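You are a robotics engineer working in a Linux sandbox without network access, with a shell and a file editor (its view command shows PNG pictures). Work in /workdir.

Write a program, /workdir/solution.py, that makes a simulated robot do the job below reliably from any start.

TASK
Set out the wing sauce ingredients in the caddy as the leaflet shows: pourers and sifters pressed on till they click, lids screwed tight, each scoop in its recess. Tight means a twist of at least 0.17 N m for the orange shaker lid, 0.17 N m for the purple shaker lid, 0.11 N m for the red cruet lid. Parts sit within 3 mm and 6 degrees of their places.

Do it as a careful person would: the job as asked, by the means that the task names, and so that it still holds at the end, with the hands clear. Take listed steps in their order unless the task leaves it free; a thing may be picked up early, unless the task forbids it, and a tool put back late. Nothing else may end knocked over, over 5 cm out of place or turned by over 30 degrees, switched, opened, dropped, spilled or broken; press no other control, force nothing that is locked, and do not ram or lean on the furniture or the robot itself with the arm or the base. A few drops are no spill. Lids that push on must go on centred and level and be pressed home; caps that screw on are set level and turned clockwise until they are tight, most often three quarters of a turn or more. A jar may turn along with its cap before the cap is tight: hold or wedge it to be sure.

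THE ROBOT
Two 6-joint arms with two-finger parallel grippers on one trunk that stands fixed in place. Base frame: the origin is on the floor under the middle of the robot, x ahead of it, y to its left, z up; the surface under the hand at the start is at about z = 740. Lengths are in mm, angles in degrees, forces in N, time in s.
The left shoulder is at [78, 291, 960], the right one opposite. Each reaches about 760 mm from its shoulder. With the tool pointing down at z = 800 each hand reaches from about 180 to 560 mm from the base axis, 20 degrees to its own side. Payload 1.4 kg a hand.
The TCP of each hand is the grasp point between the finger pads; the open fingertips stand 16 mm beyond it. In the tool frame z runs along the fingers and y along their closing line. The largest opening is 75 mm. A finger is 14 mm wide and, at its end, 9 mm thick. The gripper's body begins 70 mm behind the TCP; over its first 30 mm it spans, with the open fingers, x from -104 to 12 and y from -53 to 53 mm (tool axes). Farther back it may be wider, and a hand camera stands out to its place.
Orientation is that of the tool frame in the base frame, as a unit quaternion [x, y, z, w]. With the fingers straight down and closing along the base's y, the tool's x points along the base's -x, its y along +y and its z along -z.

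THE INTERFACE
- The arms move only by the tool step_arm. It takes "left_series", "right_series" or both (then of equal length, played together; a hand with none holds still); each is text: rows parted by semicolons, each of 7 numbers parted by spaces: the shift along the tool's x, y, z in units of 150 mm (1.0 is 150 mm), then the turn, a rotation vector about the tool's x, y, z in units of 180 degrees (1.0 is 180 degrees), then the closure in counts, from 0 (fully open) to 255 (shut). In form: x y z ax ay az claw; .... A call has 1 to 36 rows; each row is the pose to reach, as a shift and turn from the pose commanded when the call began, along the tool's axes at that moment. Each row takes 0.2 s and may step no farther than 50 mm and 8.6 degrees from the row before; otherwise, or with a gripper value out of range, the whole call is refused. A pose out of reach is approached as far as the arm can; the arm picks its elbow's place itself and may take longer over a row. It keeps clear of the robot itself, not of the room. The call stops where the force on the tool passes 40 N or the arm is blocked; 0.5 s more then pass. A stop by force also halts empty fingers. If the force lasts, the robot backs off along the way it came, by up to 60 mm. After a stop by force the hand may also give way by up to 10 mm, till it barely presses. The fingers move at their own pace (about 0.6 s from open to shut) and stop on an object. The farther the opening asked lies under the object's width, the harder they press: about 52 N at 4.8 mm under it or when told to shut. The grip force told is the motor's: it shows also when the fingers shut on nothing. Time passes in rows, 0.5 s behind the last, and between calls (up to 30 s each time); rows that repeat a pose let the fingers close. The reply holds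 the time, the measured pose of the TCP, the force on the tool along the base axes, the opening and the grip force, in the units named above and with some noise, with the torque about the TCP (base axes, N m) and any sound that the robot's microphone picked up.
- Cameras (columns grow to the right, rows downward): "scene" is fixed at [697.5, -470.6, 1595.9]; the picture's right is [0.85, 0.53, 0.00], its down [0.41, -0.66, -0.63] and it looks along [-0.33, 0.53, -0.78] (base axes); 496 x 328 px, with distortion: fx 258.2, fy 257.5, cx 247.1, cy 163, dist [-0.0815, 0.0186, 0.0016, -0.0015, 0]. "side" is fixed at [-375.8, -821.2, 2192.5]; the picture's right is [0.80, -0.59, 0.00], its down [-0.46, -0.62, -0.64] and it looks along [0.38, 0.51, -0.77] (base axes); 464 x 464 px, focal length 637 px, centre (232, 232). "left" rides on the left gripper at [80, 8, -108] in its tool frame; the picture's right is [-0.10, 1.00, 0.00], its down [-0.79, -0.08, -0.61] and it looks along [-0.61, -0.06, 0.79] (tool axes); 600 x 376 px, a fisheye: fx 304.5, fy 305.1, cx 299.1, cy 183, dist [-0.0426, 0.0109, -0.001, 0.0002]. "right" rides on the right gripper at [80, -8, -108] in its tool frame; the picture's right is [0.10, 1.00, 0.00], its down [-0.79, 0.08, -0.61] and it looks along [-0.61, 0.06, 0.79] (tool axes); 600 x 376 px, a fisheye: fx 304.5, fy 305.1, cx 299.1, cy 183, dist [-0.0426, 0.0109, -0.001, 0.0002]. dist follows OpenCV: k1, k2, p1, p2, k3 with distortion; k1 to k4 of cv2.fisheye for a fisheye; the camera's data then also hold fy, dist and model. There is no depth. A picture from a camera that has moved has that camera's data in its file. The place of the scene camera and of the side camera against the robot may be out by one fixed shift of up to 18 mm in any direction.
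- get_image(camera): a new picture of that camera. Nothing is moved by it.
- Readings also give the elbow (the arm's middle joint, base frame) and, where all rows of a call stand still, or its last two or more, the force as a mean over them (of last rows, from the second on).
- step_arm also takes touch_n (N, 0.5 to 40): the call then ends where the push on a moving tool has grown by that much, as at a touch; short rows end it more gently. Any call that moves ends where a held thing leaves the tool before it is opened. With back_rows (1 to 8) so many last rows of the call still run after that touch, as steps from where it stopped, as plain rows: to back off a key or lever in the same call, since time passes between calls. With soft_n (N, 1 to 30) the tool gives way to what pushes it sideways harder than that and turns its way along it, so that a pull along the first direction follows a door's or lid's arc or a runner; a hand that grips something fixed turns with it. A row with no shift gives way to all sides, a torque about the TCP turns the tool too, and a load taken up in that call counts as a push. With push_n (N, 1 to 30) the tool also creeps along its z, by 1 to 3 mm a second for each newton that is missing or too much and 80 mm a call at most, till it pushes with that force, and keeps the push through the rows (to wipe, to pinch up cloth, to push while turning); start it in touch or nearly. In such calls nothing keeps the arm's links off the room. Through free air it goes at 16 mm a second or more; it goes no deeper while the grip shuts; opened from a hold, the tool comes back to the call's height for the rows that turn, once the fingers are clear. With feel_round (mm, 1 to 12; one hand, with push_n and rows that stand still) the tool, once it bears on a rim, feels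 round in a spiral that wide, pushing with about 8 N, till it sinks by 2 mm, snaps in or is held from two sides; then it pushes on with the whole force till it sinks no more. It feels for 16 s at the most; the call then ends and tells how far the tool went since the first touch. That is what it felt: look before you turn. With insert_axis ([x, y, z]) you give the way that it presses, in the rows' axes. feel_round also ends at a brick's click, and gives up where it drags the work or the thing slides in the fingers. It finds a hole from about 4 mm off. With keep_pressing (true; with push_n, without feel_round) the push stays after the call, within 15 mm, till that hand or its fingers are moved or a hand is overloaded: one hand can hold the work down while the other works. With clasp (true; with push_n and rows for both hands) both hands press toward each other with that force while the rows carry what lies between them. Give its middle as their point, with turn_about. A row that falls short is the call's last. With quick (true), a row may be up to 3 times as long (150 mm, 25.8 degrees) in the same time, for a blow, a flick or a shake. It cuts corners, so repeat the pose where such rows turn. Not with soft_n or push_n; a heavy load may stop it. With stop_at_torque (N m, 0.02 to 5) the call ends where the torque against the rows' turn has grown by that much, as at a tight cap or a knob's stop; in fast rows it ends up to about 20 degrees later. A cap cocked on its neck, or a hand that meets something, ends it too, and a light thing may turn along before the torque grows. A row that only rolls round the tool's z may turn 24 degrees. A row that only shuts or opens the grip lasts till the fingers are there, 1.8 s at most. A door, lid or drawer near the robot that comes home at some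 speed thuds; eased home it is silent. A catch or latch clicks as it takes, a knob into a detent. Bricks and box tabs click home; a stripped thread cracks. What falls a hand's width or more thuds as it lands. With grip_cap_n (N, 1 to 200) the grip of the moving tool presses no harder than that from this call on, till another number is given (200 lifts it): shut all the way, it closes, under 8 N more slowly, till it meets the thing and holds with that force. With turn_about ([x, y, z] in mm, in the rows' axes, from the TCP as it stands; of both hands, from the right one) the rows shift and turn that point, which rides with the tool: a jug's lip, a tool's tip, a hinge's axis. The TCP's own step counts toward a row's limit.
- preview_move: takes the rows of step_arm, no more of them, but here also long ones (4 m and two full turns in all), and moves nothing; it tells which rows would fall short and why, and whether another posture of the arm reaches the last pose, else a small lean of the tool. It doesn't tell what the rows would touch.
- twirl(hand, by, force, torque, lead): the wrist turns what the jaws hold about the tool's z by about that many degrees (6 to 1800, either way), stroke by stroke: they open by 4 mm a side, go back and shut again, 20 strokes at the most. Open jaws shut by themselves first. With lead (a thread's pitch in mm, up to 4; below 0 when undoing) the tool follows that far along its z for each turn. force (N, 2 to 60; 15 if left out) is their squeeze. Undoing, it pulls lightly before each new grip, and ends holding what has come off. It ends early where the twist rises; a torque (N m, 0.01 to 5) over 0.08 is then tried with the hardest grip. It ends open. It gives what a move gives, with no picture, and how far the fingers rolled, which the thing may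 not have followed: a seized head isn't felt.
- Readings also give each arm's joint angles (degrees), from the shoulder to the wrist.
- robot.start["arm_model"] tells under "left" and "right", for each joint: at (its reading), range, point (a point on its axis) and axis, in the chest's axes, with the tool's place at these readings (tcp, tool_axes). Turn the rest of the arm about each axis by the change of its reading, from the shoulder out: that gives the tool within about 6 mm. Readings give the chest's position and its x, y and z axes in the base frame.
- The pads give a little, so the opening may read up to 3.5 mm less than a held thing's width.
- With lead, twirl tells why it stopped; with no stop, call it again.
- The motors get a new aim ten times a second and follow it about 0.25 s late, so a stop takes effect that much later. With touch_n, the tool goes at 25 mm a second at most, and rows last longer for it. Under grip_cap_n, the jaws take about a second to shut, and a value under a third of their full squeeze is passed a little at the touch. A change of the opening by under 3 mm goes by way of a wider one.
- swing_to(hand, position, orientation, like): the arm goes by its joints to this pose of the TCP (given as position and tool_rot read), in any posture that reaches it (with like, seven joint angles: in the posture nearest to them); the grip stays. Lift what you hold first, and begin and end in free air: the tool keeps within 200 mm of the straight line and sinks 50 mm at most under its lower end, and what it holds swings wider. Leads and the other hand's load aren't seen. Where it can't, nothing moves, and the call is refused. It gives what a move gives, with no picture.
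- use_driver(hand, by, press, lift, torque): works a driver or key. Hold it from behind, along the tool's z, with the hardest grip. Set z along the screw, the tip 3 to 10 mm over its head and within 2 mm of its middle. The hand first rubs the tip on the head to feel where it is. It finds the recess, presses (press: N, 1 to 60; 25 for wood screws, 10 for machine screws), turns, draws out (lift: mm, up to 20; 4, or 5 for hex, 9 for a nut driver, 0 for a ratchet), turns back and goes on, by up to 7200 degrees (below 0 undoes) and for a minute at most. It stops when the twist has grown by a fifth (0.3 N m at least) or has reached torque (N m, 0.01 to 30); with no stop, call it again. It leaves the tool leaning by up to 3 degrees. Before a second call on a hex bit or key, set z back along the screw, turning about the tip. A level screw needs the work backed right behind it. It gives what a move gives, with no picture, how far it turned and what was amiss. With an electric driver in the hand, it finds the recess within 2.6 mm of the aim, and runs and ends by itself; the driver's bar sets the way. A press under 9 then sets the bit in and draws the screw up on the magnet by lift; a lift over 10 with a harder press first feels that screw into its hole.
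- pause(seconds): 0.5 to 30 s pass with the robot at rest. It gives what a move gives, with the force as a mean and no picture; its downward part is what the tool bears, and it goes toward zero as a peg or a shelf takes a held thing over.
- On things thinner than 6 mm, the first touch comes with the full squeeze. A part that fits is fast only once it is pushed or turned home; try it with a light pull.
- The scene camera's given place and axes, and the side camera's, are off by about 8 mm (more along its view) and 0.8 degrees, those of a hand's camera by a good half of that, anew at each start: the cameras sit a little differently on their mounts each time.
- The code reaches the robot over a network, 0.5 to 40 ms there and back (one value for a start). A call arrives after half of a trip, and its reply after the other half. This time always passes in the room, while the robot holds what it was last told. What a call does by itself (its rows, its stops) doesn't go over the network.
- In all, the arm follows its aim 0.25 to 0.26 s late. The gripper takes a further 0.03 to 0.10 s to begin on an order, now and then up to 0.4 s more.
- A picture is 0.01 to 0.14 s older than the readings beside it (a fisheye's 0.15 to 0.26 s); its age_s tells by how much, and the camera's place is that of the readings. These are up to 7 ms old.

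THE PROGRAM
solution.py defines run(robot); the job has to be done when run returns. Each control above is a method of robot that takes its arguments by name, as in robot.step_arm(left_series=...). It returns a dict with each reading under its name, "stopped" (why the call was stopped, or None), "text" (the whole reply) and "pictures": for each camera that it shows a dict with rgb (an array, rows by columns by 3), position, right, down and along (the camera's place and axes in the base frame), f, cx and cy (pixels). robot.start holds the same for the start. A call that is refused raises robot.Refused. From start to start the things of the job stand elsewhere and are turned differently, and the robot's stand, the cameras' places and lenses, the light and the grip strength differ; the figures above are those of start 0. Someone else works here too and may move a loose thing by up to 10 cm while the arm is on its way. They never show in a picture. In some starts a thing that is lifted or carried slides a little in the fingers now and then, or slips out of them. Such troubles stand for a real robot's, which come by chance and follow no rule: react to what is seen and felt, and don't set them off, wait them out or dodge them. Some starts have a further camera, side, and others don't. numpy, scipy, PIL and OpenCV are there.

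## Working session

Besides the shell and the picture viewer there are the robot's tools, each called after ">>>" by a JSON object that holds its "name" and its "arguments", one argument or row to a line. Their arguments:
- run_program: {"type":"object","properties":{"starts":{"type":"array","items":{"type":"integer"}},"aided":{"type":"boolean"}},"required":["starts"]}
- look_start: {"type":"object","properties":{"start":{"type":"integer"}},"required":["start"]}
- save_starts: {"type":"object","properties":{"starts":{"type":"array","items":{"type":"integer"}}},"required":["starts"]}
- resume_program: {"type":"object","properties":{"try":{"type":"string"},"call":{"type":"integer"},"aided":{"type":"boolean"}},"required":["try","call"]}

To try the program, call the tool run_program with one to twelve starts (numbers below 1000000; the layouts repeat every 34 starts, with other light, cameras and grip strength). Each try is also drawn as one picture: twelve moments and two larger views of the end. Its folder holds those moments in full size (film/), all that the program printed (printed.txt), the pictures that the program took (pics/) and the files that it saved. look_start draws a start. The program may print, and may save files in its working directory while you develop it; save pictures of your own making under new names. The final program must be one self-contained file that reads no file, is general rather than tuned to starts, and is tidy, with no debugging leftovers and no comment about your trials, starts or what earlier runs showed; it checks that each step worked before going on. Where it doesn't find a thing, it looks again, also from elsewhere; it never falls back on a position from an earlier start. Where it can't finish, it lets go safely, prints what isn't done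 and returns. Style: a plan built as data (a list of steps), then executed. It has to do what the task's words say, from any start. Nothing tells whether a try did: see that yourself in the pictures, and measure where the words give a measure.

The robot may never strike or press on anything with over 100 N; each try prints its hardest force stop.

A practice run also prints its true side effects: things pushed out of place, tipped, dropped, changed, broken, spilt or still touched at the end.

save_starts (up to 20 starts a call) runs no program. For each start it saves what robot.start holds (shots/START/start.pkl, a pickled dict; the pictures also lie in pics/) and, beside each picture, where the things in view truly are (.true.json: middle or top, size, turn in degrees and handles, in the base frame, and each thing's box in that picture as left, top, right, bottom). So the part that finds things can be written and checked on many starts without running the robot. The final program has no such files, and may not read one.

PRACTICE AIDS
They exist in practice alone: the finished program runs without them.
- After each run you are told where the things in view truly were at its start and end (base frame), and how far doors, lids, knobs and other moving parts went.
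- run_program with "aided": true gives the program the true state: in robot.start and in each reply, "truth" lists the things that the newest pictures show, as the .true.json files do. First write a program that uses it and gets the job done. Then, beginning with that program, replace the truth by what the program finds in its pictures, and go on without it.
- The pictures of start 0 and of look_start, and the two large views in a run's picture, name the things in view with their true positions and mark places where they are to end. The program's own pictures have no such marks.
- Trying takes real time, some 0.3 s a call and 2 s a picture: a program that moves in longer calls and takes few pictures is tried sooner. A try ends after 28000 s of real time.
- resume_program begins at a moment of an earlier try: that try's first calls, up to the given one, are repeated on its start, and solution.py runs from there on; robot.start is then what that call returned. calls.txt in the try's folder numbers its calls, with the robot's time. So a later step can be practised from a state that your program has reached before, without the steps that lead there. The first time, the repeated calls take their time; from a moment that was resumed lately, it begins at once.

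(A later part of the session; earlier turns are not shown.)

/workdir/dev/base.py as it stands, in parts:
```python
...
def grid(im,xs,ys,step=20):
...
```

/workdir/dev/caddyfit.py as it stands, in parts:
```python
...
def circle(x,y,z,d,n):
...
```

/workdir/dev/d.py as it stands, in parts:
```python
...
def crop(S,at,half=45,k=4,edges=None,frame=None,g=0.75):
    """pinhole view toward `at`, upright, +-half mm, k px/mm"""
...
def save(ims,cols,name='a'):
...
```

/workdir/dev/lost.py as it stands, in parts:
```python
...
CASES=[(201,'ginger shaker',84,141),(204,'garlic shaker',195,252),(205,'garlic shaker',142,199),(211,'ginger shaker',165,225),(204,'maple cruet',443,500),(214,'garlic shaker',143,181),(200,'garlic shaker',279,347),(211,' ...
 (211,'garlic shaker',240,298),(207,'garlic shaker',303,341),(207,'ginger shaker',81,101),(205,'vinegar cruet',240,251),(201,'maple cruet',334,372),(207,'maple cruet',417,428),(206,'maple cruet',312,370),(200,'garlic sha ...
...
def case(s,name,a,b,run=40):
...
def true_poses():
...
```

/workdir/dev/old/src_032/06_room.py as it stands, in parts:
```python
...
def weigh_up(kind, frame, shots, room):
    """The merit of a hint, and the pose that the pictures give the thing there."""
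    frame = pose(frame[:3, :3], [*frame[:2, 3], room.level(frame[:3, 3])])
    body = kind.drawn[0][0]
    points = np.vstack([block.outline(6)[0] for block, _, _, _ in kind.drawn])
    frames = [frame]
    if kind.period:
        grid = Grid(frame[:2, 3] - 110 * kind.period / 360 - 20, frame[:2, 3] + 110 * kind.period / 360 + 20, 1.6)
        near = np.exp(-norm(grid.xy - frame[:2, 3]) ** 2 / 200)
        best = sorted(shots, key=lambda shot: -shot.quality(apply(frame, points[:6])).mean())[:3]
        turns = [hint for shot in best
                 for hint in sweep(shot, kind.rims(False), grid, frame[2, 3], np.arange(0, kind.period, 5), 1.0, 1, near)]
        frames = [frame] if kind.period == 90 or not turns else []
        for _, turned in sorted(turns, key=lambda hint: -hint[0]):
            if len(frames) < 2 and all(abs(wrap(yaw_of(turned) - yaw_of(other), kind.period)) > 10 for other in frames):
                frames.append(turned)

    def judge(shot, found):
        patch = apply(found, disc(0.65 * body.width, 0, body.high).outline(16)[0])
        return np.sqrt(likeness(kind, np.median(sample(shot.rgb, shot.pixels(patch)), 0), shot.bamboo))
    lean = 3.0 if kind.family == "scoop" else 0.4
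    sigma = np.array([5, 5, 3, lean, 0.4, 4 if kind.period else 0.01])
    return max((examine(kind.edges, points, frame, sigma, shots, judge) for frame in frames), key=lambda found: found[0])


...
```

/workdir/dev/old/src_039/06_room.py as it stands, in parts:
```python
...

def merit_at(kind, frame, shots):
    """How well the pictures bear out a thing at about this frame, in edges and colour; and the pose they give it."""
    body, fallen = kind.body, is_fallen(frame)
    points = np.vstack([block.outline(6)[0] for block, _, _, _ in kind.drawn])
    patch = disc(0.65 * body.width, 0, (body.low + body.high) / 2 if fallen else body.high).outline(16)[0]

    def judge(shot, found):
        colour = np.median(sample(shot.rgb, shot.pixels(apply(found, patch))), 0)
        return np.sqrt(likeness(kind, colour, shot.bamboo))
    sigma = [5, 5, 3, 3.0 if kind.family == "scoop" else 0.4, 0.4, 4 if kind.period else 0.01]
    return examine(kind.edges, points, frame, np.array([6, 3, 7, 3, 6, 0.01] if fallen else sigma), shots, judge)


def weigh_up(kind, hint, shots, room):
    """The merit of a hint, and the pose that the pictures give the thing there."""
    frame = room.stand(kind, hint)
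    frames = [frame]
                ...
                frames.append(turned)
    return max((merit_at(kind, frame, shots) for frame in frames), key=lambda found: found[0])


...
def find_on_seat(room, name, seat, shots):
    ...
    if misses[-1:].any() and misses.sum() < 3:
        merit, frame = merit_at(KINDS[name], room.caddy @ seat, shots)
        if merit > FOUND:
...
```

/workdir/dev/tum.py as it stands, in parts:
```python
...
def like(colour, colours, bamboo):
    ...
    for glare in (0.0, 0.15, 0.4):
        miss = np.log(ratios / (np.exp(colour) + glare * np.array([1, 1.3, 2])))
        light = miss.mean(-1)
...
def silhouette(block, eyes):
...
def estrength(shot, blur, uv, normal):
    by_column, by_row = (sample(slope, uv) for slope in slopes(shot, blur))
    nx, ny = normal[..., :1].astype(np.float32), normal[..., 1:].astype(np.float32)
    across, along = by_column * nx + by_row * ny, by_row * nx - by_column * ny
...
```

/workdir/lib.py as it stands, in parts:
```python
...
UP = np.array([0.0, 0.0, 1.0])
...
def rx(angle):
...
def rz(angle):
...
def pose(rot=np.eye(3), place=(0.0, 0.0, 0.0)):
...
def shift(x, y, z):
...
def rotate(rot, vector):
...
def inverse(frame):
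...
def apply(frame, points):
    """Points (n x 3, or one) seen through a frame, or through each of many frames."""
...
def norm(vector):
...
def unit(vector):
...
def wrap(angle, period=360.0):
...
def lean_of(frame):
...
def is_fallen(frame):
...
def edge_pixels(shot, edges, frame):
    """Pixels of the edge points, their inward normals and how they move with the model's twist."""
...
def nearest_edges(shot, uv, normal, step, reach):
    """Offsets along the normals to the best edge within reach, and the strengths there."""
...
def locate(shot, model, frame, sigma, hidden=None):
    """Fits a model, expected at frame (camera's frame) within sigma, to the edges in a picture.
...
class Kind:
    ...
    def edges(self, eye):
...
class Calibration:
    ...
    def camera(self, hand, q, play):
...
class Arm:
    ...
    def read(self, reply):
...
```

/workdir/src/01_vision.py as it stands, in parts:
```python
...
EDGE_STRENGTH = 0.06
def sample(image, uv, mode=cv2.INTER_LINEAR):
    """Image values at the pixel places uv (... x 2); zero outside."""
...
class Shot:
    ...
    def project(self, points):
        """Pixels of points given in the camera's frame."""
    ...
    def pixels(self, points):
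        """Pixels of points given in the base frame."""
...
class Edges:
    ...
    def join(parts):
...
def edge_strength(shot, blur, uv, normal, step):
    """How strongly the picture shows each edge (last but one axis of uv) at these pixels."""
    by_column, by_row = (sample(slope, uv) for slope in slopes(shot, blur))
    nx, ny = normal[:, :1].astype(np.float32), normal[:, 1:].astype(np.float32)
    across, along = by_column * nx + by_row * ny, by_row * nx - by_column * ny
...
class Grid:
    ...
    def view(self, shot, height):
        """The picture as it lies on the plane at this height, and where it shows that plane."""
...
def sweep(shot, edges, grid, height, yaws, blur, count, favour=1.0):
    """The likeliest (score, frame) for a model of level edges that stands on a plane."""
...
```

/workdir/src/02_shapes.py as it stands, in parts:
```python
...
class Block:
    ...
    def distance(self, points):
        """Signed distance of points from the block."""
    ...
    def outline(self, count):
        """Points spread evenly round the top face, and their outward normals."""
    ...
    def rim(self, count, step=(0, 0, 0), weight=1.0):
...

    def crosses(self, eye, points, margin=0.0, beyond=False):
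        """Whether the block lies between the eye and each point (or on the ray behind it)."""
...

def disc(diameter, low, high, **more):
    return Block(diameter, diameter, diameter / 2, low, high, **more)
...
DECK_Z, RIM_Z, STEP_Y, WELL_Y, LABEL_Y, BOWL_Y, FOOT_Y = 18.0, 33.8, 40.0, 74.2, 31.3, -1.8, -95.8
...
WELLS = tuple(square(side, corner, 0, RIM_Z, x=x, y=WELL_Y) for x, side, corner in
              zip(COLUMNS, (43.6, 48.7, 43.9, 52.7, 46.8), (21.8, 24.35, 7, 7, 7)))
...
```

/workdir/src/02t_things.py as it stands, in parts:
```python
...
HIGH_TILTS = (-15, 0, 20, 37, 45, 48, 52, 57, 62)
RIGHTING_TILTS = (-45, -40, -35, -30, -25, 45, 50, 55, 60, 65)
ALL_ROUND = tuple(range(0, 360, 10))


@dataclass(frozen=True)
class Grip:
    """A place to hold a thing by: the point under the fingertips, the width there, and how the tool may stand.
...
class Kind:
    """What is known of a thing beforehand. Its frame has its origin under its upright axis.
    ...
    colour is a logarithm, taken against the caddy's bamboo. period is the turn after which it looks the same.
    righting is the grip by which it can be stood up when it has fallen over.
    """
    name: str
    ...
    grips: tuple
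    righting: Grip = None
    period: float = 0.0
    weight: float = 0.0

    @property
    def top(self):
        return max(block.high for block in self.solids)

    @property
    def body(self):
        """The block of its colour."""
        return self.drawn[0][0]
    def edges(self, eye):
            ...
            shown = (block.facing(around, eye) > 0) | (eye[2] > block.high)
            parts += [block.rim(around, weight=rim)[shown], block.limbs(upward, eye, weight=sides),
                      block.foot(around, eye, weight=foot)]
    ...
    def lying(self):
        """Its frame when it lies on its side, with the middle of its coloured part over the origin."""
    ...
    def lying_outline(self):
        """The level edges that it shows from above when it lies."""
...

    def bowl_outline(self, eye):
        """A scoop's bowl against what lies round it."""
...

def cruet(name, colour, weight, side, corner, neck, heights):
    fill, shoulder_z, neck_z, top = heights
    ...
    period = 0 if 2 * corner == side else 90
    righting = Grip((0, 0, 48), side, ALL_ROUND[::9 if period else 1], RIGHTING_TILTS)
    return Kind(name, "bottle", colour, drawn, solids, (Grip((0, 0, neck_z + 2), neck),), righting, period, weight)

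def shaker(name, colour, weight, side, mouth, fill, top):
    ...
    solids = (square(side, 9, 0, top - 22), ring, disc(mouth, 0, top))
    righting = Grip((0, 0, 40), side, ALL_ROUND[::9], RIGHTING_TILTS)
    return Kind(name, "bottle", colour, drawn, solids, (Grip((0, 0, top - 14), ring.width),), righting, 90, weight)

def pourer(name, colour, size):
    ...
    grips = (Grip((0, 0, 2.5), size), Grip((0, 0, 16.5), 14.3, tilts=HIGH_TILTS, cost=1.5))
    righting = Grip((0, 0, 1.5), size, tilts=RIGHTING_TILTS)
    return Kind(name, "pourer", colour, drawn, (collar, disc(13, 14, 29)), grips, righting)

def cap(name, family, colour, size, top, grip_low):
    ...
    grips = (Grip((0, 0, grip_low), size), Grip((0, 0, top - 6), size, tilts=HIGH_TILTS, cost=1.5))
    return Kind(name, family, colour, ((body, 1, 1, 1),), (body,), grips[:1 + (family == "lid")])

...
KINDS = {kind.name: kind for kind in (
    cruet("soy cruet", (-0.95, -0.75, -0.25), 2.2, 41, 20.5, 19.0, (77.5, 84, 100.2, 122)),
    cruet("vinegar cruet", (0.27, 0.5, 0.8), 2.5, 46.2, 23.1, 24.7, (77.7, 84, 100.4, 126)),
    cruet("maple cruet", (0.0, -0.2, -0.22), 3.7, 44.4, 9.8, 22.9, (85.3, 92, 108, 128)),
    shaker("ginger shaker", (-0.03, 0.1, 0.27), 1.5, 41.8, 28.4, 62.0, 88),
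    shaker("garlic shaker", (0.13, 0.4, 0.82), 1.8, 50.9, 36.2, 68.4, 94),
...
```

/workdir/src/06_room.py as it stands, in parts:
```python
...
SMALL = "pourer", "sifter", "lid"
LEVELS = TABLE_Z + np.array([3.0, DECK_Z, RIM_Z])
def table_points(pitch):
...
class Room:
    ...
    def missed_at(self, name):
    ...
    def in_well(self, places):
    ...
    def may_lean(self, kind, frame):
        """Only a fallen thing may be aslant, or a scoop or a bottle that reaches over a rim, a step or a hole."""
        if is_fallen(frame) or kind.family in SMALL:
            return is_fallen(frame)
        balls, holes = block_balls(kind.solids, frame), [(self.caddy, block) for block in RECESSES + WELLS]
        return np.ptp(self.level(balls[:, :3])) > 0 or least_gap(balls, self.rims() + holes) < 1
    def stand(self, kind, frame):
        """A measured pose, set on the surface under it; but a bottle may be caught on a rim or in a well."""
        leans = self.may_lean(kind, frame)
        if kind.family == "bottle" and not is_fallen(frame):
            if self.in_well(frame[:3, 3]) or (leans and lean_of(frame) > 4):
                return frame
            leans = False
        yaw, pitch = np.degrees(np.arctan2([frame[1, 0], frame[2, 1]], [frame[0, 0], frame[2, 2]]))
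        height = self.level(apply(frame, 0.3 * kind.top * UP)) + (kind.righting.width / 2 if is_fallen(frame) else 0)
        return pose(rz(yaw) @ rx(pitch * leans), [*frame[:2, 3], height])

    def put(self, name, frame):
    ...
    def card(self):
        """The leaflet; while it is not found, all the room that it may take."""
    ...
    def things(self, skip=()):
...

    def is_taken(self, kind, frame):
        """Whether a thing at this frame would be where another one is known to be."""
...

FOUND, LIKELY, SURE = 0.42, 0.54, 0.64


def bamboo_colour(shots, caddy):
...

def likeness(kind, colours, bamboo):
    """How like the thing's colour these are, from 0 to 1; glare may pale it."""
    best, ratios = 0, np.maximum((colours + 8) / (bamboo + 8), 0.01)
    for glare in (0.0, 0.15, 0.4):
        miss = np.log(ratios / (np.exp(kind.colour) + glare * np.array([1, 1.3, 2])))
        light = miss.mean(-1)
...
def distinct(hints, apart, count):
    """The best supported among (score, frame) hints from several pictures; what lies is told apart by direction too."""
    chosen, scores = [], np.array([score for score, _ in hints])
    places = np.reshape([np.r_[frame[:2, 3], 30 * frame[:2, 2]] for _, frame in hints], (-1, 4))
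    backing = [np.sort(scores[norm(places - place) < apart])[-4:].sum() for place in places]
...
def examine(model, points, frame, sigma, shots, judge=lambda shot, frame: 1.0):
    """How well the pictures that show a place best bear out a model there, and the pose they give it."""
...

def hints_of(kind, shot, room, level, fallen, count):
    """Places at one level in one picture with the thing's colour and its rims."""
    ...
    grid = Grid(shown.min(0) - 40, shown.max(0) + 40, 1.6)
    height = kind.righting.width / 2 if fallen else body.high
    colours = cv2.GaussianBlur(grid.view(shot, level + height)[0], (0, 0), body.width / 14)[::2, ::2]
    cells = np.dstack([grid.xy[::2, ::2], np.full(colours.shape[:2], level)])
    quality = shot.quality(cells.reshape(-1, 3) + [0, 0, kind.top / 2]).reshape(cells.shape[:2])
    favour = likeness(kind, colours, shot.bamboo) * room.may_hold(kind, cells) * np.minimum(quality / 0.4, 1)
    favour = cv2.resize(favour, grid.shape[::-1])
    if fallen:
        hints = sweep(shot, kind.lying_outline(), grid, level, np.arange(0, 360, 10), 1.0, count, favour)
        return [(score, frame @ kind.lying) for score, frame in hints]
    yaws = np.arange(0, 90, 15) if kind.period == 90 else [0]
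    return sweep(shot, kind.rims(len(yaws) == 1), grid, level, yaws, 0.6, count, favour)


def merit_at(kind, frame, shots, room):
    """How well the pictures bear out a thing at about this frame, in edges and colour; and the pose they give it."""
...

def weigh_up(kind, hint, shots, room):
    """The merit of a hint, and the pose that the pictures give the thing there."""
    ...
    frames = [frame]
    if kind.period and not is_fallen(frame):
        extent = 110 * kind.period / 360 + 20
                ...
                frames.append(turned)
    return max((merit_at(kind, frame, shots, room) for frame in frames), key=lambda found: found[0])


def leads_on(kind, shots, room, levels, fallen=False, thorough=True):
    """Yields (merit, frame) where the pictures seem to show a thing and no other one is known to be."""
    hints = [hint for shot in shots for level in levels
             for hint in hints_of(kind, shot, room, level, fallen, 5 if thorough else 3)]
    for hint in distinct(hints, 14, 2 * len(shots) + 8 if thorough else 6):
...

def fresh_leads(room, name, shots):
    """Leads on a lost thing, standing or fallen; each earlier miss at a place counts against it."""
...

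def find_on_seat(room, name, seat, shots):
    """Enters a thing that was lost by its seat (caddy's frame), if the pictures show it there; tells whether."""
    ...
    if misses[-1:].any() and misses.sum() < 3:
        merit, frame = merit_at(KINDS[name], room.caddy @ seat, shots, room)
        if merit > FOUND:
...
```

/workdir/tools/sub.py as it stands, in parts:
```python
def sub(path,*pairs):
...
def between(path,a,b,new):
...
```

```bash
cd /workdir && PYTHONPATH=$PYTHONPATH:/workdir/tools python3 - <<'E'
from sub import sub, between
sub('src/01_vision.py',
"nx, ny = normal[:, :1].astype(np.float32), normal[:, 1:].astype(np.float32)","nx, ny = normal[..., :1].astype(np.float32), normal[..., 1:].astype(np.float32)")
sub('src/02_shapes.py',
'''    def crosses(self, eye, points''','''    def silhouette(self, eyes):
        """For each of many eyes, points on the outline of a square or round block, and the way outward there."""
        count = int(np.clip((self.high - self.low) / 9 + 1, 2, 7))
        angle = np.radians(np.r_[[0, 180] * count, 30:151:30, 210:331:30])[:, None]
        part = np.r_[np.repeat(np.linspace(0.12, 0.88, count), 2), [1] * 5, [0] * 5][:, None]
        ray = unit((self.low + self.high) / 2 * UP - eyes)[:, None]
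        across = unit(np.cross(UP, ray))
        outward = np.cos(angle) * across + np.sin(angle) * np.cross(ray, across)
        level = unit(outward * [1, 1, 0])
        places = (self.width / 2 - self.corner) * np.sign(level) + self.corner * level
        return places + (self.low + part * (self.high - self.low)) * UP, outward

    def crosses(self, eye, points''')
sub('src/02t_things.py',
"RIGHTING_TILTS = (-45, -40, -35, -30, -25, 45, 50, 55, 60, 65)\n",
"FALLEN_TILTS = tuple(side * tilt for side in (-1, 1) for tilt in (*range(25, 70, 5), *range(75, 160, 15)))\n",
"ALL_ROUND = tuple(range(0, 360, 10))\n","ALL_ROUND = tuple(range(0, 360, 10))\nGLASS = (-0.05, 0.3, 0.8)\n",
"    righting is the grip by which it can be stood up when it has fallen over.\n","    righting lists the grips on it when it has fallen over.\n",
"    righting: Grip = None\n","    righting: tuple = ()\n",
"    righting = Grip((0, 0, 48), side, ALL_ROUND[::9 if period else 1], RIGHTING_TILTS)\n    return Kind(name, \"bottle\", colour, drawn, solids, (Grip((0, 0, neck_z + 2), neck),), righting, period, weight)",
"    grips = (Grip((0, 0, neck_z + 2), neck),)\n    return Kind(name, \"bottle\", colour, drawn, solids, grips, righting_grips(48, side, corner), period, weight)",
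"    righting = Grip((0, 0, 40), side, ALL_ROUND[::9], RIGHTING_TILTS)\n    return Kind(name, \"bottle\", colour, drawn, solids, (Grip((0, 0, top - 14), ring.width),), righting, 90, weight)",
"    grips = (Grip((0, 0, top - 14), ring.width),)\n    return Kind(name, \"bottle\", colour, drawn, solids, grips, righting_grips(40, side, 0.235 * side), 90, weight)",
"    righting = Grip((0, 0, 1.5), size, tilts=RIGHTING_TILTS)\n    return Kind(name, \"pourer\", colour, drawn, (collar, disc(13, 14, 29)), grips, righting)",
"    return Kind(name, \"pourer\", colour, drawn, (collar, disc(13, 14, 29)), grips, righting_grips(1.5, size, size / 2))",
"    return Kind(name, family, colour, ((body, 1, 1, 1),), (body,), grips[:1 + (family == \"lid\")])",
"    righting = righting_grips(top / 2 - 7, size, size / 2)\n    return Kind(name, family, colour, ((body, 1, 1, 1),), (body,), grips[:1 + (family == \"lid\")], righting)",
"def cruet(name,",'''def righting_grips(height, side, corner):
    """Grips all round a round body; across the faces or the corners of a square one."""
    if 2 * corner == side:
        return (Grip((0, 0, height), side, tilts=FALLEN_TILTS),)
    diagonal = 2 * corner + np.sqrt(2) * (side - 2 * corner)
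    return tuple(Grip((0, 0, height), width, tuple(range(first, 360, 90)), FALLEN_TILTS)
                 for first, width in ((0, side), (45, diagonal)))


def cruet(name,''')
between('src/02t_things.py','    @property\n    def lying(self):','    def bowl_outline','''    @property
    def hull(self):
        """Points round the top and the foot of each block."""
        return np.vstack([replace(block, high=height).outline(8)[0]
                          for block in self.solids for height in (block.low, block.high)])

''')
sub('src/06_room.py',
'''        """Only a fallen thing may be aslant, or a scoop or a bottle that reaches over a rim, a step or a hole."""
        if is_fallen(frame) or kind.family in SMALL:
            return is_fallen(frame)
''','''        """Only a fallen thing may be aslant, or one that reaches over a rim, a step or a hole."""
        if is_fallen(frame) or (kind.family in SMALL and lean_of(frame) < 8):
            return is_fallen(frame)
''',
'''        """A measured pose, set on the surface under it; but a bottle may be caught on a rim or in a well."""
        leans = self.may_lean(kind, frame)
        if kind.family == "bottle" and not is_fallen(frame):
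            if self.in_well(frame[:3, 3]) or (leans and lean_of(frame) > 4):
''','''        """A measured pose, set on the surface under it, unless the thing lies or is caught on a rim or in a well."""
        if is_fallen(frame):
            return frame @ pose(rz(-wrap(np.degrees(np.arctan2(frame[2, 0], frame[2, 1])), 45)))
        leans = self.may_lean(kind, frame)
        if kind.family != "scoop":
            if (kind.family == "bottle" and self.in_well(frame[:3, 3])) or (leans and lean_of(frame) > 4):
''',
'''        height = self.level(apply(frame, 0.3 * kind.top * UP)) + (kind.righting.width / 2 if is_fallen(frame) else 0)
        return pose(rz(yaw) @ rx(pitch * leans), [*frame[:2, 3], height])
''','''        return pose(rz(yaw) @ rx(pitch * leans), [*frame[:2, 3], self.level(apply(frame, 0.3 * kind.top * UP))])
''',
'''def likeness(kind, colours, bamboo):
    """How like the thing's colour these are, from 0 to 1; glare may pale it."""''','''def likeness(colour, colours, bamboo):
    """How like a thing's colour these are, from 0 to 1; glare may pale it."""''',
"np.exp(kind.colour) + glare","np.exp(colour) + glare",
'''    """The best supported among (score, frame) hints from several pictures; what lies is told apart by direction too."""''','''    """The best supported among (score, frame) hints; what is aslant is told apart by direction too."""''',
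"def hints_of(kind, shot, room, level, fallen, count):","def hints_of(kind, shot, room, level, count):",
'''    height = kind.righting.width / 2 if fallen else body.high
    colours = cv2.GaussianBlur(grid.view(shot, level + height)[0]''','''    colours = cv2.GaussianBlur(grid.view(shot, level + body.high)[0]''',
"favour = likeness(kind, colours, shot.bamboo) *","favour = likeness(kind.colour, colours, shot.bamboo) *",
'''    favour = cv2.resize(favour, grid.shape[::-1])
    if fallen:
        hints = sweep(shot, kind.lying_outline(), grid, level, np.arange(0, 360, 10), 1.0, count, favour)
        return [(score, frame @ kind.lying) for score, frame in hints]
''','',
"0.6, count, favour)","0.6, count, cv2.resize(favour, grid.shape[::-1]))",
'''def leads_on(kind, shots, room, levels, fallen=False, thorough=True):''','''def leads_on(kind, shots, room, levels, thorough=True):''',
'''    hints = [hint for shot in shots for level in levels
             for hint in hints_of(kind, shot, room, level, fallen, 5 if thorough else 3)]''',
'''    hints = [hint for shot in shots for level in levels
             for hint in hints_of(kind, shot, room, level, 5 if thorough else 3)]''',
"if kind.period and not is_fallen(frame):","if kind.period:",
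)
between('src/06_room.py','def merit_at(','def weigh_up','''def merit_at(kind, frame, shots):
    """How well the pictures bear out a thing at about this frame, in edges and colour; and the pose they give it."""
    points = np.vstack([block.outline(6)[0] for block, _, _, _ in kind.drawn])
    patch = disc(0.65 * kind.body.width, 0, kind.body.high).outline(16)[0]

    def judge(shot, found):
        colour = np.median(sample(shot.rgb, shot.pixels(apply(found, patch))), 0)
        return np.sqrt(likeness(kind.colour, colour, shot.bamboo))
    sigma = np.array([5, 5, 3, 3.0 if kind.family == "scoop" else 0.4, 0.4, 4 if kind.period else 0.01])
    return examine(kind.edges, points, frame, sigma, shots, judge)


''')
sub('src/06_room.py',"merit_at(kind, frame, shots, room) for frame in frames","merit_at(kind, frame, shots) for frame in frames",
"merit_at(KINDS[name], room.caddy @ seat, shots, room)","merit_at(KINDS[name], room.caddy @ seat, shots)")
between('src/06_room.py','def fresh_leads(','def find_on_seat','''def side_colours(kind, shot, frames):
    """How like the thing's are the colours that it would show from the side: below its label and at its neck."""
    body, neck = kind.body, GLASS if kind.family == "bottle" else kind.colour
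    points = np.vstack([disc(body.width / 2, 0, body.low + part * (body.high - body.low)).outline(4)[0]
                        for part in (0.1, 0.27)] + [kind.top * part * UP for part in (0.87, 0.94)])
    colours = sample(shot.rgb, shot.pixels(apply(frames, points)))
    return (likeness(kind.colour, colours[..., :8, :], shot.bamboo).mean(-1) ** 0.5
            * likeness(neck, colours[..., 8:, :], shot.bamboo).mean(-1) ** 0.25)


def rough_merits(kind, frames, shots, blur):
    """How well the pictures bear out a thing at each of many frames, by its outline and its colours."""
    merits, qualities = np.zeros((2, len(shots), len(frames)))
    for shot, merit, quality in zip(shots, merits, qualities):
        quality[:] = shot.quality(frames[:, :3, 3])
        views = inverse(shot.camera) @ frames[quality > 0]
        outlines = [block.silhouette(inverse(views)[:, :3, 3]) for block, _, sides, _ in kind.drawn if sides]
        places, outward = (np.concatenate(column, 1) for column in zip(*outlines))
        uv = shot.project(apply(views, places))
        normal = unit(shot.project(apply(views, places + outward)) - uv)
        strength = edge_strength(shot, blur, uv, normal, np.zeros((uv.shape[1], 3)))
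        shown = np.where(sample(shot.clear, uv, cv2.INTER_NEAREST), strength / (strength + EDGE_STRENGTH / 2), 0.35)
        merit[quality > 0] = shown.mean(1) * side_colours(kind, shot, frames[quality > 0])
    return (qualities * merits ** 2).sum(0) / ((qualities * np.maximum(merits, 0.2)).sum(0) + 0.1)


def tumbled(kind, shots, room):
    """Hints of a thing that lies or leans: poses drawn by chance all over what is in sight, bettered step by step."""
    rng, places = np.random.default_rng(0), table_points(8 + kind.top / 20)
    places = np.repeat(places[np.max([shot.quality(places) for shot in shots], 0) > 0.3], 10, 0)
    places[:, 2] = room.level(places) + kind.solids[0].width / 2
    states = np.c_[places, rng.uniform([0, 90, 0], [360, 90, 90], (len(places), 3))]
    turns = rng.uniform([0, 8, 0], [360, 60, 90], (3000, 3))
    if kind.family == "bottle":
        feet = apply(room.caddy, np.repeat([[well.x, well.y, RIM_Z - 12] for well in WELLS], 600, 0))
        places = feet + rotate(rz(turns[:, 0]) @ rx(turns[:, 1]), 0.4 * kind.top * UP)
    else:
        places = rng.choice(places, 3000) - 0.3 * kind.solids[0].width * UP
    states = np.vstack([states, np.c_[places, turns]])
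    for count, spread, keep in ((1, 0, 600), (20, 0.7, 150), (40, 0.5, 60), (50, 0.3, 40), (50, 0.15, 30), (50, 0.08, 30)):
        tries = states[:, None] + spread * TUMBLE_STEPS * rng.standard_normal((len(states), count, 6))
        tries[:, 0] = states
        frames = pose(rz(tries[..., 3]) @ rx(tries[..., 4]) @ rz(tries[..., 5]), tries[..., :3])
        frames = (frames @ shift(0, 0, -0.4 * kind.top)).reshape(-1, 4, 4)
        merits = np.concatenate([room.may_rest(kind, part) * rough_merits(kind, part, shots, 2.5 if spread > 0.4 or count == 1 else 1.5)
                                 for part in np.array_split(frames, 1 + len(frames) // 4000)])
        best = merits.reshape(-1, count).argmax(1) + count * np.arange(len(states))
        best = best[np.argsort(-merits[best])[:keep]]
        states = tries.reshape(-1, 6)[best]
    return list(zip(merits[best], frames[best]))


def tumbled_leads(kind, shots, room):
    """Yields (merit, frame) where the pictures seem to show a thing that lies or leans."""
    sigma = np.array([3, 3, 3, 3, 3, 8 if kind.period else 0.01])
    for frame in distinct(tumbled(kind, shots, room), 10, 8):
        for part in (1, 0.5):
            merit, frame = examine(kind.edges, kind.hull, frame, part * sigma, shots, partial(side_colours, kind))
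        if merit > FOUND and not room.is_taken(kind, frame):
            yield merit, frame


def fresh_leads(room, name, shots):
    """Leads on a lost thing, standing or not; each earlier miss at a place counts against it."""
    kind = KINDS[name]
    leads = list(leads_on(kind, shots, room, LEVELS))
    if kind.righting and max([merit for merit, _ in leads] + [0]) < SURE:
        leads += tumbled_leads(kind, shots, room)
    return [(merit - 0.08 * (norm((room.missed_at(name) - frame[:3, 3])[:, :2]) < 15).sum(), frame)
            for merit, frame in leads]


''')
sub('src/06_room.py',"FOUND, LIKELY, SURE = 0.42, 0.54, 0.64\n","FOUND, LIKELY, SURE = 0.42, 0.54, 0.64\nTUMBLE_STEPS = np.array([14, 14, 6, 20, 16, 40])\n",
'''    def is_taken(self''','''    def may_rest(self, kind, frames):
        """How likely a thing is to rest at each frame, from 0 to 1: borne at both ends or by a well, in no other."""
        body, inner = kind.solids[0], apply(frames, kind.top * np.outer([0.2, 0.9], UP))
        axis, level = apply(frames, np.outer(np.linspace(0, body.high, 6), UP)), unit(frames[:, 2, :3] * [1, 1, 0])
        under = axis - 0.53 * body.width * rotate(frames[:, :3, :3], level)[:, None]
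        gaps = (under[..., 2] - self.level(under)).reshape(-1, 2, 3).min(2)
        unrest = np.where(self.in_well(axis[:, 0]), 20, (gaps ** 2).sum(1))
        walls = self.things() + ([] if self.leaflet is None else [self.card()])
        free = np.all([block.distance(apply(inverse(at), inner)).min(1) > 8 for at, block in walls], 0)
        return free / (1 + unrest / 400)

    def is_taken(self''')
E
cat > dev/tumtest.py <<'E'
exec(open('/workdir/dev/lost.py').read())
import time
TP=true_poses()
SM=[(208,'white sifter',453,464),(208,'blue pourer',364,375),(208,'orange shaker lid',823,835),(216,'blue pourer',250,270),(216,'red cruet lid',861,918)]
def test(cases,a0=0,a1=3):
  for (s,name,a,b) in cases:
    crew,shots,centre,tilt=case(s,name,a,b); room=crew.room; kind=KINDS[name]
    if centre is None: centre=apply(room.caddy,[7,-415,12])
    shots=shots[a0:a1]; T=TP.get((s,a)); T=T[1] if isinstance(T,tuple) else T
    if not shots: continue
    t1=time.process_time(); L0=list(leads_on(kind,shots,room,LEVELS)); t2=time.process_time()
    res=sorted(tumbled_leads(kind,shots,room),key=lambda l:-l[0])
    f=lambda res:' | '.join('%.2f d%.0f l%.0f a%.0f'%(m,norm(apply(F,kind.top/2*UP)-centre),lean_of(F),-1 if T is None else np.degrees(np.arccos(np.clip(F[:3,2]@T[:3,2],-1,1)))) for m,F in res[:3])
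    print(s,name[:5],tilt,'q',np.round([S.quality(centre[None])[0] for S in shots],1),'t%.0f+%.0f'%(t2-t1,time.process_time()-t2),'TUM',f(res),'  STAND',f(sorted(L0,key=lambda l:-l[0])[:1]),flush=True)
E
./p2 <<'E'
exec(open('/workdir/dev/tumtest.py').read()); test((CASES+SM)[PART::2])
E
```

```text
201 ginge 90 q [0.  0.7 0.5] t6+7 TUM    STAND 
205 garli 90 q [0.  0.  0.7] t5+6 TUM    STAND 
204 maple 90 q [0.8 0.6 0.9] t5+4 TUM 0.55 d2 l92 a4   STAND 
200 garli 100 q [1.2 1.  1. ] t6+7 TUM 0.43 d7 l91 a9   STAND 
211 garli 90 q [0.8 0.8 0. ] t5+6 TUM    STAND 
207 ginge 90 q [0.6 0.  0.8] t5+9 TUM 0.48 d3 l88 a0   STAND 
201 maple 90 q [0.  0.3 0. ] t5+7 TUM    STAND 
206 maple 0 q [0.7 0.  0. ] t7+6 TUM    STAND 0.53 d5 l0 a1
208 white 180 q [0.  1.  0.6] t1+5 TUM 0.74 d4 l12 a-1 | 0.68 d9 l44 a-1 | 0.60 d10 l56 a-1   STAND 0.78 d2 l0 a-1
208 orang 14 q [0.  0.8 0.6] t2+5 TUM 0.50 d9 l75 a-1 | 0.50 d8 l102 a-1 | 0.48 d12 l81 a-1   STAND 0.58 d5 l0 a-1
216 red c None q [0.7 0.  0.8] t2+4 TUM 0.48 d7 l91 a-1   STAND 
204 garli 90 q [0.7 0.  0.6] t5+6 TUM 0.52 d2 l87 a3 | 0.48 d288 l102 a70   STAND 
211 ginge 122 q [0. 0. 0.] t5+6 TUM    STAND 
214 garli 52 q [1.  0.8 0.9] t6+7 TUM 0.54 d5 l54 a1 | 0.46 d3 l46 a10   STAND 
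211 vineg 104 q [1.1 0.  1.1] t4+6 TUM    STAND 
207 garli 90 q [0.6 0.8 0.9] t6+6 TUM 0.56 d2 l93 a2 | 0.46 d2 l91 a4   STAND 
205 vineg 90 q [0.  0.  1.1] t3+5 TUM 0.66 d1 l91 a0   STAND 
207 maple 90 q [0.5 0.5 0.6] t6+6 TUM 0.51 d7 l90 a1 | 0.49 d2 l89 a0   STAND 
200 garli 33 q [1.  0.  0.9] t5+7 TUM 0.54 d3 l31 a0 | 0.50 d4 l31 a3   STAND 
208 blue  90 q [0.  0.8 0. ] t3+5 TUM 0.58 d1 l89 a-1 | 0.44 d5 l120 a-1   STAND 
216 blue  113 q [0. 0. 0.] t3+5 TUM    STAND 0.47 d7 l0 a-1
```

```bash
cd /workdir && ./p2 <<'E'
exec(open('/workdir/dev/tumtest.py').read())
for (s,name,a,b) in [CASES[i] for i in (0,2,7,8,6,10)][PART::2]:
    crew,shots,centre,tilt=case(s,name,a,b); room=crew.room; kind=KINDS[name]; shots=shots[:3]; T=TP[s,a]; T=T[1] if isinstance(T,tuple) else T
    H=tumbled(kind,shots,room)
    d=lambda F:'d%.0f l%.0f a%.0f r%.0f'%(norm(apply(F,kind.top/2*UP)-centre),lean_of(F),np.degrees(np.arccos(np.clip(F[:3,2]@T[:3,2],-1,1))),wrap(np.degrees(np.arctan2(F[2,0],F[2,1])),90))
    print(s,name,'true rough %.2f rest %.2f'%(rough_merits(kind,T[None],shots,1.5)[0],room.may_rest(kind,T[None])[0]),'taken',room.is_taken(kind,T),d(T),'examine',examine(kind.edges,kind.hull,T,np.array([2,2,2,2,2,4]),shots,partial(side_colours,kind))[0].round(2),examine(kind.edges,kind.hull,T,np.array([2,2,2,2,2,4]),shots)[0].round(2),[side_colours(kind,S,T).round(2) for S in shots])
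    print('   ',' | '.join('%.2f '%m+d(F) for m,F in H[:7]))
    sigma = np.array([3, 3, 3, 3, 3, 8 if kind.period else 0.01]); o=[]
    for frame in distinct(H, 10, 8)[:5]:
        t=d(frame)
        for part in (1, 0.5):
            merit, frame = examine(kind.edges, kind.hull, frame, part * sigma, shots, partial(side_colours, kind)); t+=' > %.2f '%merit+d(frame)
        print('      ',t,flush=True)
E
```

```text
201 ginger shaker true rough 0.45 rest 0.93 taken False d2 l87 a0 r44 examine 0.48 0.62 [np.float64(0.16), np.float64(0.91), np.float64(0.61)]
    0.53 d369 l95 a156 r-5 | 0.53 d369 l96 a155 r-5 | 0.53 d368 l96 a157 r-21 | 0.52 d364 l93 a160 r-20 | 0.52 d423 l84 a62 r-5 | 0.52 d367 l91 a160 r-9 | 0.52 d363 l92 a158 r-35
       d369 l95 a156 r-5 > 0.37 d370 l97 a159 r-4 > 0.38 d371 l97 a159 r-4
       d423 l84 a62 r-5 > 0.34 d424 l82 a62 r-5 > 0.35 d424 l82 a62 r-6
       d356 l91 a159 r-3 > 0.33 d360 l90 a163 r-2 > 0.34 d361 l89 a164 r-2
       d368 l96 a127 r-8 > 0.36 d370 l97 a128 r-5 > 0.36 d370 l98 a128 r-4
       d366 l95 a136 r-3 > 0.36 d368 l96 a137 r-3 > 0.35 d368 l96 a137 r-3
211 vinegar cruet true rough 0.66 rest 0.97 taken False d3 l105 a0 r-0 examine 0.69 0.75 [np.float64(0.93), np.float64(0.15), np.float64(0.91)]
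    0.59 d96 l88 a166 r-23 | 0.57 d96 l93 a162 r-10 | 0.56 d96 l92 a163 r-35 | 0.54 d97 l87 a169 r-19 | 0.54 d96 l87 a168 r-43 | 0.54 d48 l31 a88 r24 | 0.53 d98 l86 a169 r-5
       d96 l88 a166 r-23 > 0.29 d95 l89 a165 r-23 > 0.28 d97 l91 a164 r-23
       d48 l31 a88 r24 > 0.34 d47 l29 a88 r21 > 0.31 d47 l29 a88 r20
       d202 l86 a57 r12 > 0.23 d203 l84 a57 r12 > 0.24 d203 l85 a57 r12
       d68 l88 a30 r-7 > 0.25 d69 l86 a32 r-7 > 0.24 d68 l85 a33 r-7
       d186 l89 a64 r12 > 0.18 d186 l89 a64 r12 > 0.22 d185 l89 a64 r12
200 garlic shaker true rough 0.63 rest 0.68 taken False d4 l99 a0 r-18 examine 0.54 0.56 [np.float64(0.98), np.float64(0.88), np.float64(0.91)]
    0.62 d5 l88 a11 r-33 | 0.61 d5 l88 a11 r33 | 0.60 d6 l87 a13 r23 | 0.60 d5 l92 a7 r16 | 0.59 d6 l92 a8 r1 | 0.59 d4 l90 a10 r30 | 0.59 d5 l95 a5 r-11
       d5 l88 a11 r-33 > 0.44 d6 l90 a9 r-35 > 0.43 d7 l91 a9 r-36
       d7 l91 a13 r19 > 0.38 d5 l89 a12 r20 > 0.38 d5 l89 a12 r19
       d9 l88 a171 r0 > 0.29 d11 l86 a174 r1 > 0.31 d12 l85 a175 r2
       d1 l78 a170 r43 > 0.33 d6 l77 a169 r44 > 0.33 d6 l75 a168 r44
       d6 l83 a174 r41 > 0.27 d3 l81 a178 r39 > 0.30 d5 l81 a179 r38
205 garlic shaker true rough 0.44 rest 0.99 taken False d4 l89 a0 r-2 examine 0.44 0.49 [np.float64(0.14), np.float64(0.85), np.float64(0.95)]
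    0.48 d6 l90 a11 r37 | 0.48 d6 l94 a16 r33 | 0.48 d8 l95 a16 r27 | 0.48 d320 l90 a174 r2 | 0.47 d331 l90 a171 r-40 | 0.47 d4 l90 a11 r36 | 0.47 d5 l93 a9 r26
       d6 l90 a11 r37 > 0.33 d10 l92 a13 r40 > 0.32 d10 l92 a13 r41
       d53 l92 a137 r-40 > 0.17 d58 l92 a139 r-35 > 0.16 d57 l92 a139 r-35
       d423 l96 a173 r-36 > 0.38 d424 l97 a174 r-35 > 0.38 d424 l97 a173 r-34
       d320 l90 a174 r2 > 0.26 d322 l91 a174 r1 > 0.27 d322 l92 a174 r0
       d331 l90 a171 r-40 > 0.29 d330 l92 a171 r-42 > 0.29 d330 l92 a171 r-42
211 garlic shaker true rough 0.44 rest 0.98 taken False d5 l91 a0 r3 examine 0.45 0.5 [np.float64(0.93), np.float64(0.87), np.float64(0.16)]
    0.54 d18 l88 a177 r-36 | 0.54 d18 l88 a176 r41 | 0.54 d17 l89 a178 r-32 | 0.53 d22 l92 a174 r-5 | 0.53 d21 l91 a174 r-10 | 0.53 d13 l91 a22 r-35 | 0.53 d20 l90 a178 r43
       d18 l88 a177 r-36 > 0.32 d22 l93 a175 r-40 > 0.31 d21 l93 a174 r-41
       d25 l91 a170 r-34 > 0.30 d24 l93 a168 r-31 > 0.31 d24 l93 a168 r-30
       d17 l88 a171 r-16 > 0.25 d16 l89 a173 r-16 > 0.25 d16 l89 a173 r-16
       d13 l91 a22 r-35 > 0.29 d12 l88 a24 r-35 > 0.30 d12 l88 a25 r-35
       d27 l90 a2 r45 > 0.28 d24 l91 a0 r45 > 0.33 d23 l91 a0 r-44
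207 ginger shaker true rough 0.58 rest 0.99 taken False d4 l88 a0 r-23 examine 0.47 0.56 [np.float64(0.91), np.float64(0.47), np.float64(0.82)]
    0.58 d4 l88 a1 r-23 | 0.58 d4 l89 a2 r-24 | 0.58 d4 l88 a1 r-30 | 0.57 d3 l88 a3 r-17 | 0.57 d4 l85 a5 r-21 | 0.56 d2 l86 a4 r-13 | 0.56 d4 l89 a4 r43
       d4 l88 a1 r-23 > 0.48 d4 l88 a1 r-19 > 0.48 d3 l88 a0 r-18
       d7 l87 a17 r-21 > 0.37 d7 l88 a14 r-23 > 0.36 d7 l87 a14 r-23
       d404 l88 a140 r19 > 0.17 d403 l89 a140 r22 > 0.17 d403 l89 a140 r22
       d10 l35 a63 r-3 > 0.27 d13 l32 a64 r-8 > 0.29 d13 l32 a64 r-8
       d18 l83 a28 r-27 > 0.34 d17 l82 a28 r-23 > 0.33 d16 l81 a29 r-22
```

```bash
cd /workdir && ./py <<'E'
exec(open('/workdir/dev/tumtest.py').read())
ims=[]
for (s,name,a,b) in [CASES[i] for i in (2,8,9,10)]:
    crew,shots,centre,tilt=case(s,name,a,b); kind=KINDS[name]; T=TP[s,a]; T=T[1] if isinstance(T,tuple) else T
    S=sorted(shots[:6],key=lambda S:-S.quality(centre[None])[0])[0]
    fit=locate(S,kind.edges,inverse(S.camera)@T,np.array([1.5,1.5,1.5,1.5,1.5,4])); F=S.camera@fit.frame
    E=kind.edges(inverse(fit.frame)[:3,3]); uv,n,_=edge_pixels(S,E,fit.frame); off,st=nearest_edges(S,uv,n,E.step,1.5); ag=np.minimum(2*st/(st+EDGE_STRENGTH),1)*np.exp(-.5*(off/.8)**2)
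    im=crop(S,centre,65,3.6,None,None,0.8); eye=S.camera[:3,3]; z=unit(centre-eye); x=unit(np.cross(z,UP)); y=np.cross(z,x); P=apply(F,E.places)-eye; P=P/(P@z)[:,None]*norm(centre-eye)
    for u,v,g in zip(P@x,P@y,ag): cv2.circle(im,(int((u+65)*3.6),int((v+65)*3.6)),2,(int(255*(1-g)),int(255*g),0),-1)
    cv2.putText(im,f'{s} {fit.support:.2f}',(4,14),0,.5,(255,255,0),1); ims.append(im)
save(ims,2)
E
```

```text
(no output)
```

View /workdir/view/a.png

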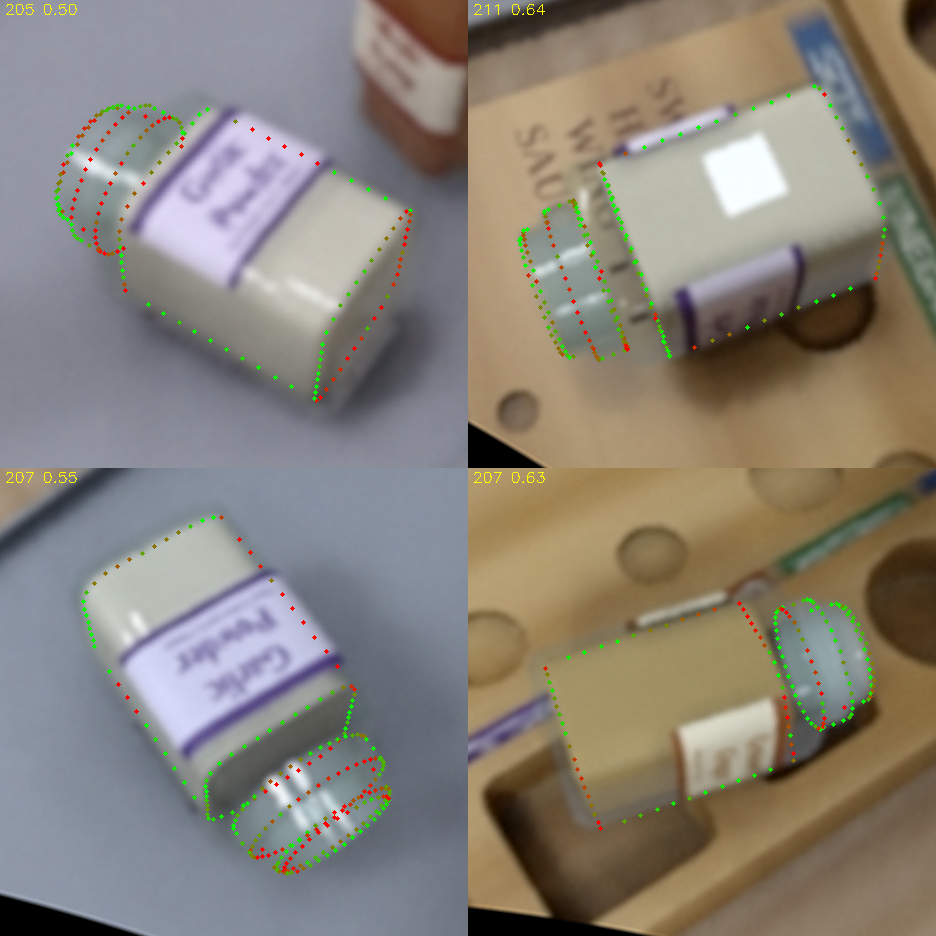

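```bash
cd /workdir && PYTHONPATH=$PYTHONPATH:/workdir/tools python3 - <<'E'
from sub import sub, between
sub('src/02t_things.py',
"            parts += [block.rim(around, weight=rim)[shown], block.limbs","            shown &= rim == 1 or eye[2] - block.high > 0.4 * norm(eye[:2])  # Faint rims show only from above.\n            parts += [block.rim(around, weight=rim)[shown], block.limbs")
between('src/02_shapes.py','    def crosses(self','def disc','''    def crosses(self, eye, points, margin=0.0):
        """Whether the block lies between the eye and each point."""
        way = points - eye
        rise = np.where(np.abs(way[:, 2]) < 1e-6, 1e-6, way[:, 2])
        ends = (np.array([[self.low - margin], [self.high + margin]]) - eye[2]) / rise
        near, far = np.clip(np.sort(ends, 0), 0, 1)
        part = near + np.linspace(0.02, 0.98, 10)[:, None] * (far - near)
        return (far > near) & (self.distance(eye + part[..., None] * way).min(0) < margin)


''')
between('src/06_room.py','def tumbled(','def fresh_leads','''def tumbles(kind, shots, room, rng):
    """Poses drawn by chance: lying anywhere in sight, or leaning. Each is a middle, a heading, a lean and a roll."""
    places, width = table_points(8 + kind.top / 30), kind.solids[0].width
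    places = np.repeat(places[np.max([shot.quality(places) for shot in shots], 0) > 0.3], 12, 0)
    places[:, 2] = room.level(places) + width / 2
    turns = rng.uniform([0, 8, 0], [360, 60, 90], (3000, 3))
    if kind.family == "bottle":
        feet = apply(room.caddy, np.repeat([[well.x, well.y, RIM_Z - 12] for well in WELLS], 600, 0))
        middles = feet + rotate(rz(turns[:, 0]) @ rx(turns[:, 1]), 0.4 * kind.top * UP)
    else:
        middles = rng.choice(places, 3000) - 0.2 * width * UP
    return np.vstack([np.c_[places, rng.uniform([0, 90, 0], [360, 90, 90], (len(places), 3))], np.c_[middles, turns]])


def tumbled_hints(kind, shots, room):
    """Hints of a thing that lies or leans: the best of many poses, kept unlike each other and bettered step by step."""
    rng = np.random.default_rng(0)
    states = tumbles(kind, shots, room, rng)
    for count, spread, blur, keep in TUMBLE_ROUNDS:
        tries = states[:, None] + spread * TUMBLE_STEPS * rng.standard_normal((len(states), count, 6))
        tries[:, 0] = states
        tries = tries.reshape(-1, 6)
        frames = pose(rz(tries[:, 3]) @ rx(tries[:, 4]) @ rz(tries[:, 5]), tries[:, :3]) @ shift(0, 0, -0.4 * kind.top)
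        merits = np.concatenate([room.may_rest(kind, part) * rough_merits(kind, part, shots, blur)
                                 for part in np.array_split(frames, 1 + len(frames) // 4000)])
        best = merits.reshape(-1, count).argmax(1) + count * np.arange(len(states))
        best = best[np.argsort(-merits[best])]
        cells = np.round(np.c_[tries[best, :2] / 25, 2 * frames[best, :2, 2]])
        best = best[np.sort(np.unique(cells, axis=0, return_index=True)[1])[:keep]]
        states = tries[best]
    return list(zip(merits[best], frames[best]))


def tumbled_leads(kind, shots, room):
    """Yields (merit, frame) where the pictures seem to show a thing that lies or leans."""
    sigma = np.array([3, 3, 3, 3, 3, 8 if kind.period else 0.01])

    def fitted(frame):
        for part in (1, 0.5):
            merit, frame = examine(kind.edges, kind.hull, frame, part * sigma, shots, partial(side_colours, kind))
        return merit, room.stand(kind, frame)
    for _, hint in tumbled_hints(kind, shots, room):
        rolls = (0, 30, 60) if kind.period else (0,)
        merit, frame = max((fitted(hint @ pose(rz(roll))) for roll in rolls), key=lambda found: found[0])
        if merit > FOUND and not room.is_taken(kind, frame):
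            yield merit, frame


''')
sub('src/06_room.py',"TUMBLE_STEPS = np.array([14, 14, 6, 20, 16, 40])\n","""TUMBLE_STEPS = np.array([14, 14, 6, 20, 16, 40])
# Of each round: the tries for each pose, the size of their steps, the blur, and how many poses are kept.
TUMBLE_ROUNDS = ((1, 0, 2.5, 900), (25, 0.6, 2.5, 300), (40, 0.45, 2.5, 100), (60, 0.3, 1.5, 40), (80, 0.18, 1.5, 20),
                 (80, 0.09, 1.5, 10))
""",
'''    """The best supported among (score, frame) hints; what is aslant is told apart by direction too."""''','''    """The best supported among (score, frame) hints from several pictures."""''',
"places = np.reshape([np.r_[frame[:2, 3], 30 * frame[:2, 2]] for _, frame in hints], (-1, 4))","places = np.reshape([frame[:2, 3] for _, frame in hints], (-1, 2))")
E
./p2 <<'E'
exec(open('/workdir/dev/tumtest.py').read()); test((CASES+SM)[PART::2])
E
```

```text
201 ginge 90 q [0.  0.7 0.5] t7+22 TUM    STAND 
205 garli 90 q [0.  0.  0.7] t8+23 TUM    STAND 
204 maple 90 q [0.8 0.6 0.9] t6+15 TUM 0.55 d2 l92 a4   STAND 
200 garli 100 q [1.2 1.  1. ] t8+19 TUM 0.47 d6 l92 a7   STAND 
211 garli 90 q [0.8 0.8 0. ] t8+22 TUM 0.52 d7 l91 a2   STAND 
207 ginge 90 q [0.6 0.  0.8] t6+22 TUM 0.49 d3 l88 a1   STAND 
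201 maple 90 q [0.  0.3 0. ] t9+19 TUM    STAND 
206 maple 0 q [0.7 0.  0. ] t7+12 TUM    STAND 0.53 d5 l0 a1
208 white 180 q [0.  1.  0.6] t1+8 TUM 0.75 d2 l0 a-1 | 0.73 d1 l0 a-1 | 0.60 d5 l0 a-1   STAND 0.78 d2 l0 a-1
208 orang 14 q [0.  0.8 0.6] t3+7 TUM 0.51 d7 l75 a-1 | 0.51 d5 l61 a-1 | 0.51 d8 l104 a-1   STAND 0.58 d5 l0 a-1
216 red c None q [0.7 0.  0.8] t2+6 TUM 0.43 d6 l90 a-1   STAND 
204 garli 90 q [0.7 0.  0.6] t6+24 TUM 0.46 d6 l93 a8   STAND 
211 ginge 122 q [0. 0. 0.] t7+20 TUM    STAND 
214 garli 52 q [1.  0.8 0.9] t7+22 TUM 0.62 d1 l53 a0 | 0.47 d7 l90 a40 | 0.46 d10 l43 a12   STAND 
211 vineg 104 q [1.1 0.  1.1] t4+11 TUM 0.69 d2 l105 a1   STAND 
207 garli 90 q [0.6 0.8 0.9] t8+27 TUM 0.58 d5 l92 a1 | 0.55 d4 l93 a2 | 0.42 d8 l91 a177   STAND 
205 vineg 90 q [0.  0.  1.1] t3+9 TUM 0.66 d1 l91 a0   STAND 
207 maple 90 q [0.5 0.5 0.6] t7+18 TUM 0.50 d4 l90 a1   STAND 
200 garli 33 q [1.  0.  0.9] t6+21 TUM    STAND 
208 blue  90 q [0.  0.8 0. ] t3+9 TUM 0.60 d2 l79 a-1 | 0.57 d3 l80 a-1 | 0.44 d5 l118 a-1   STAND 
216 blue  113 q [0. 0. 0.] t3+8 TUM    STAND 0.47 d7 l0 a-1
```

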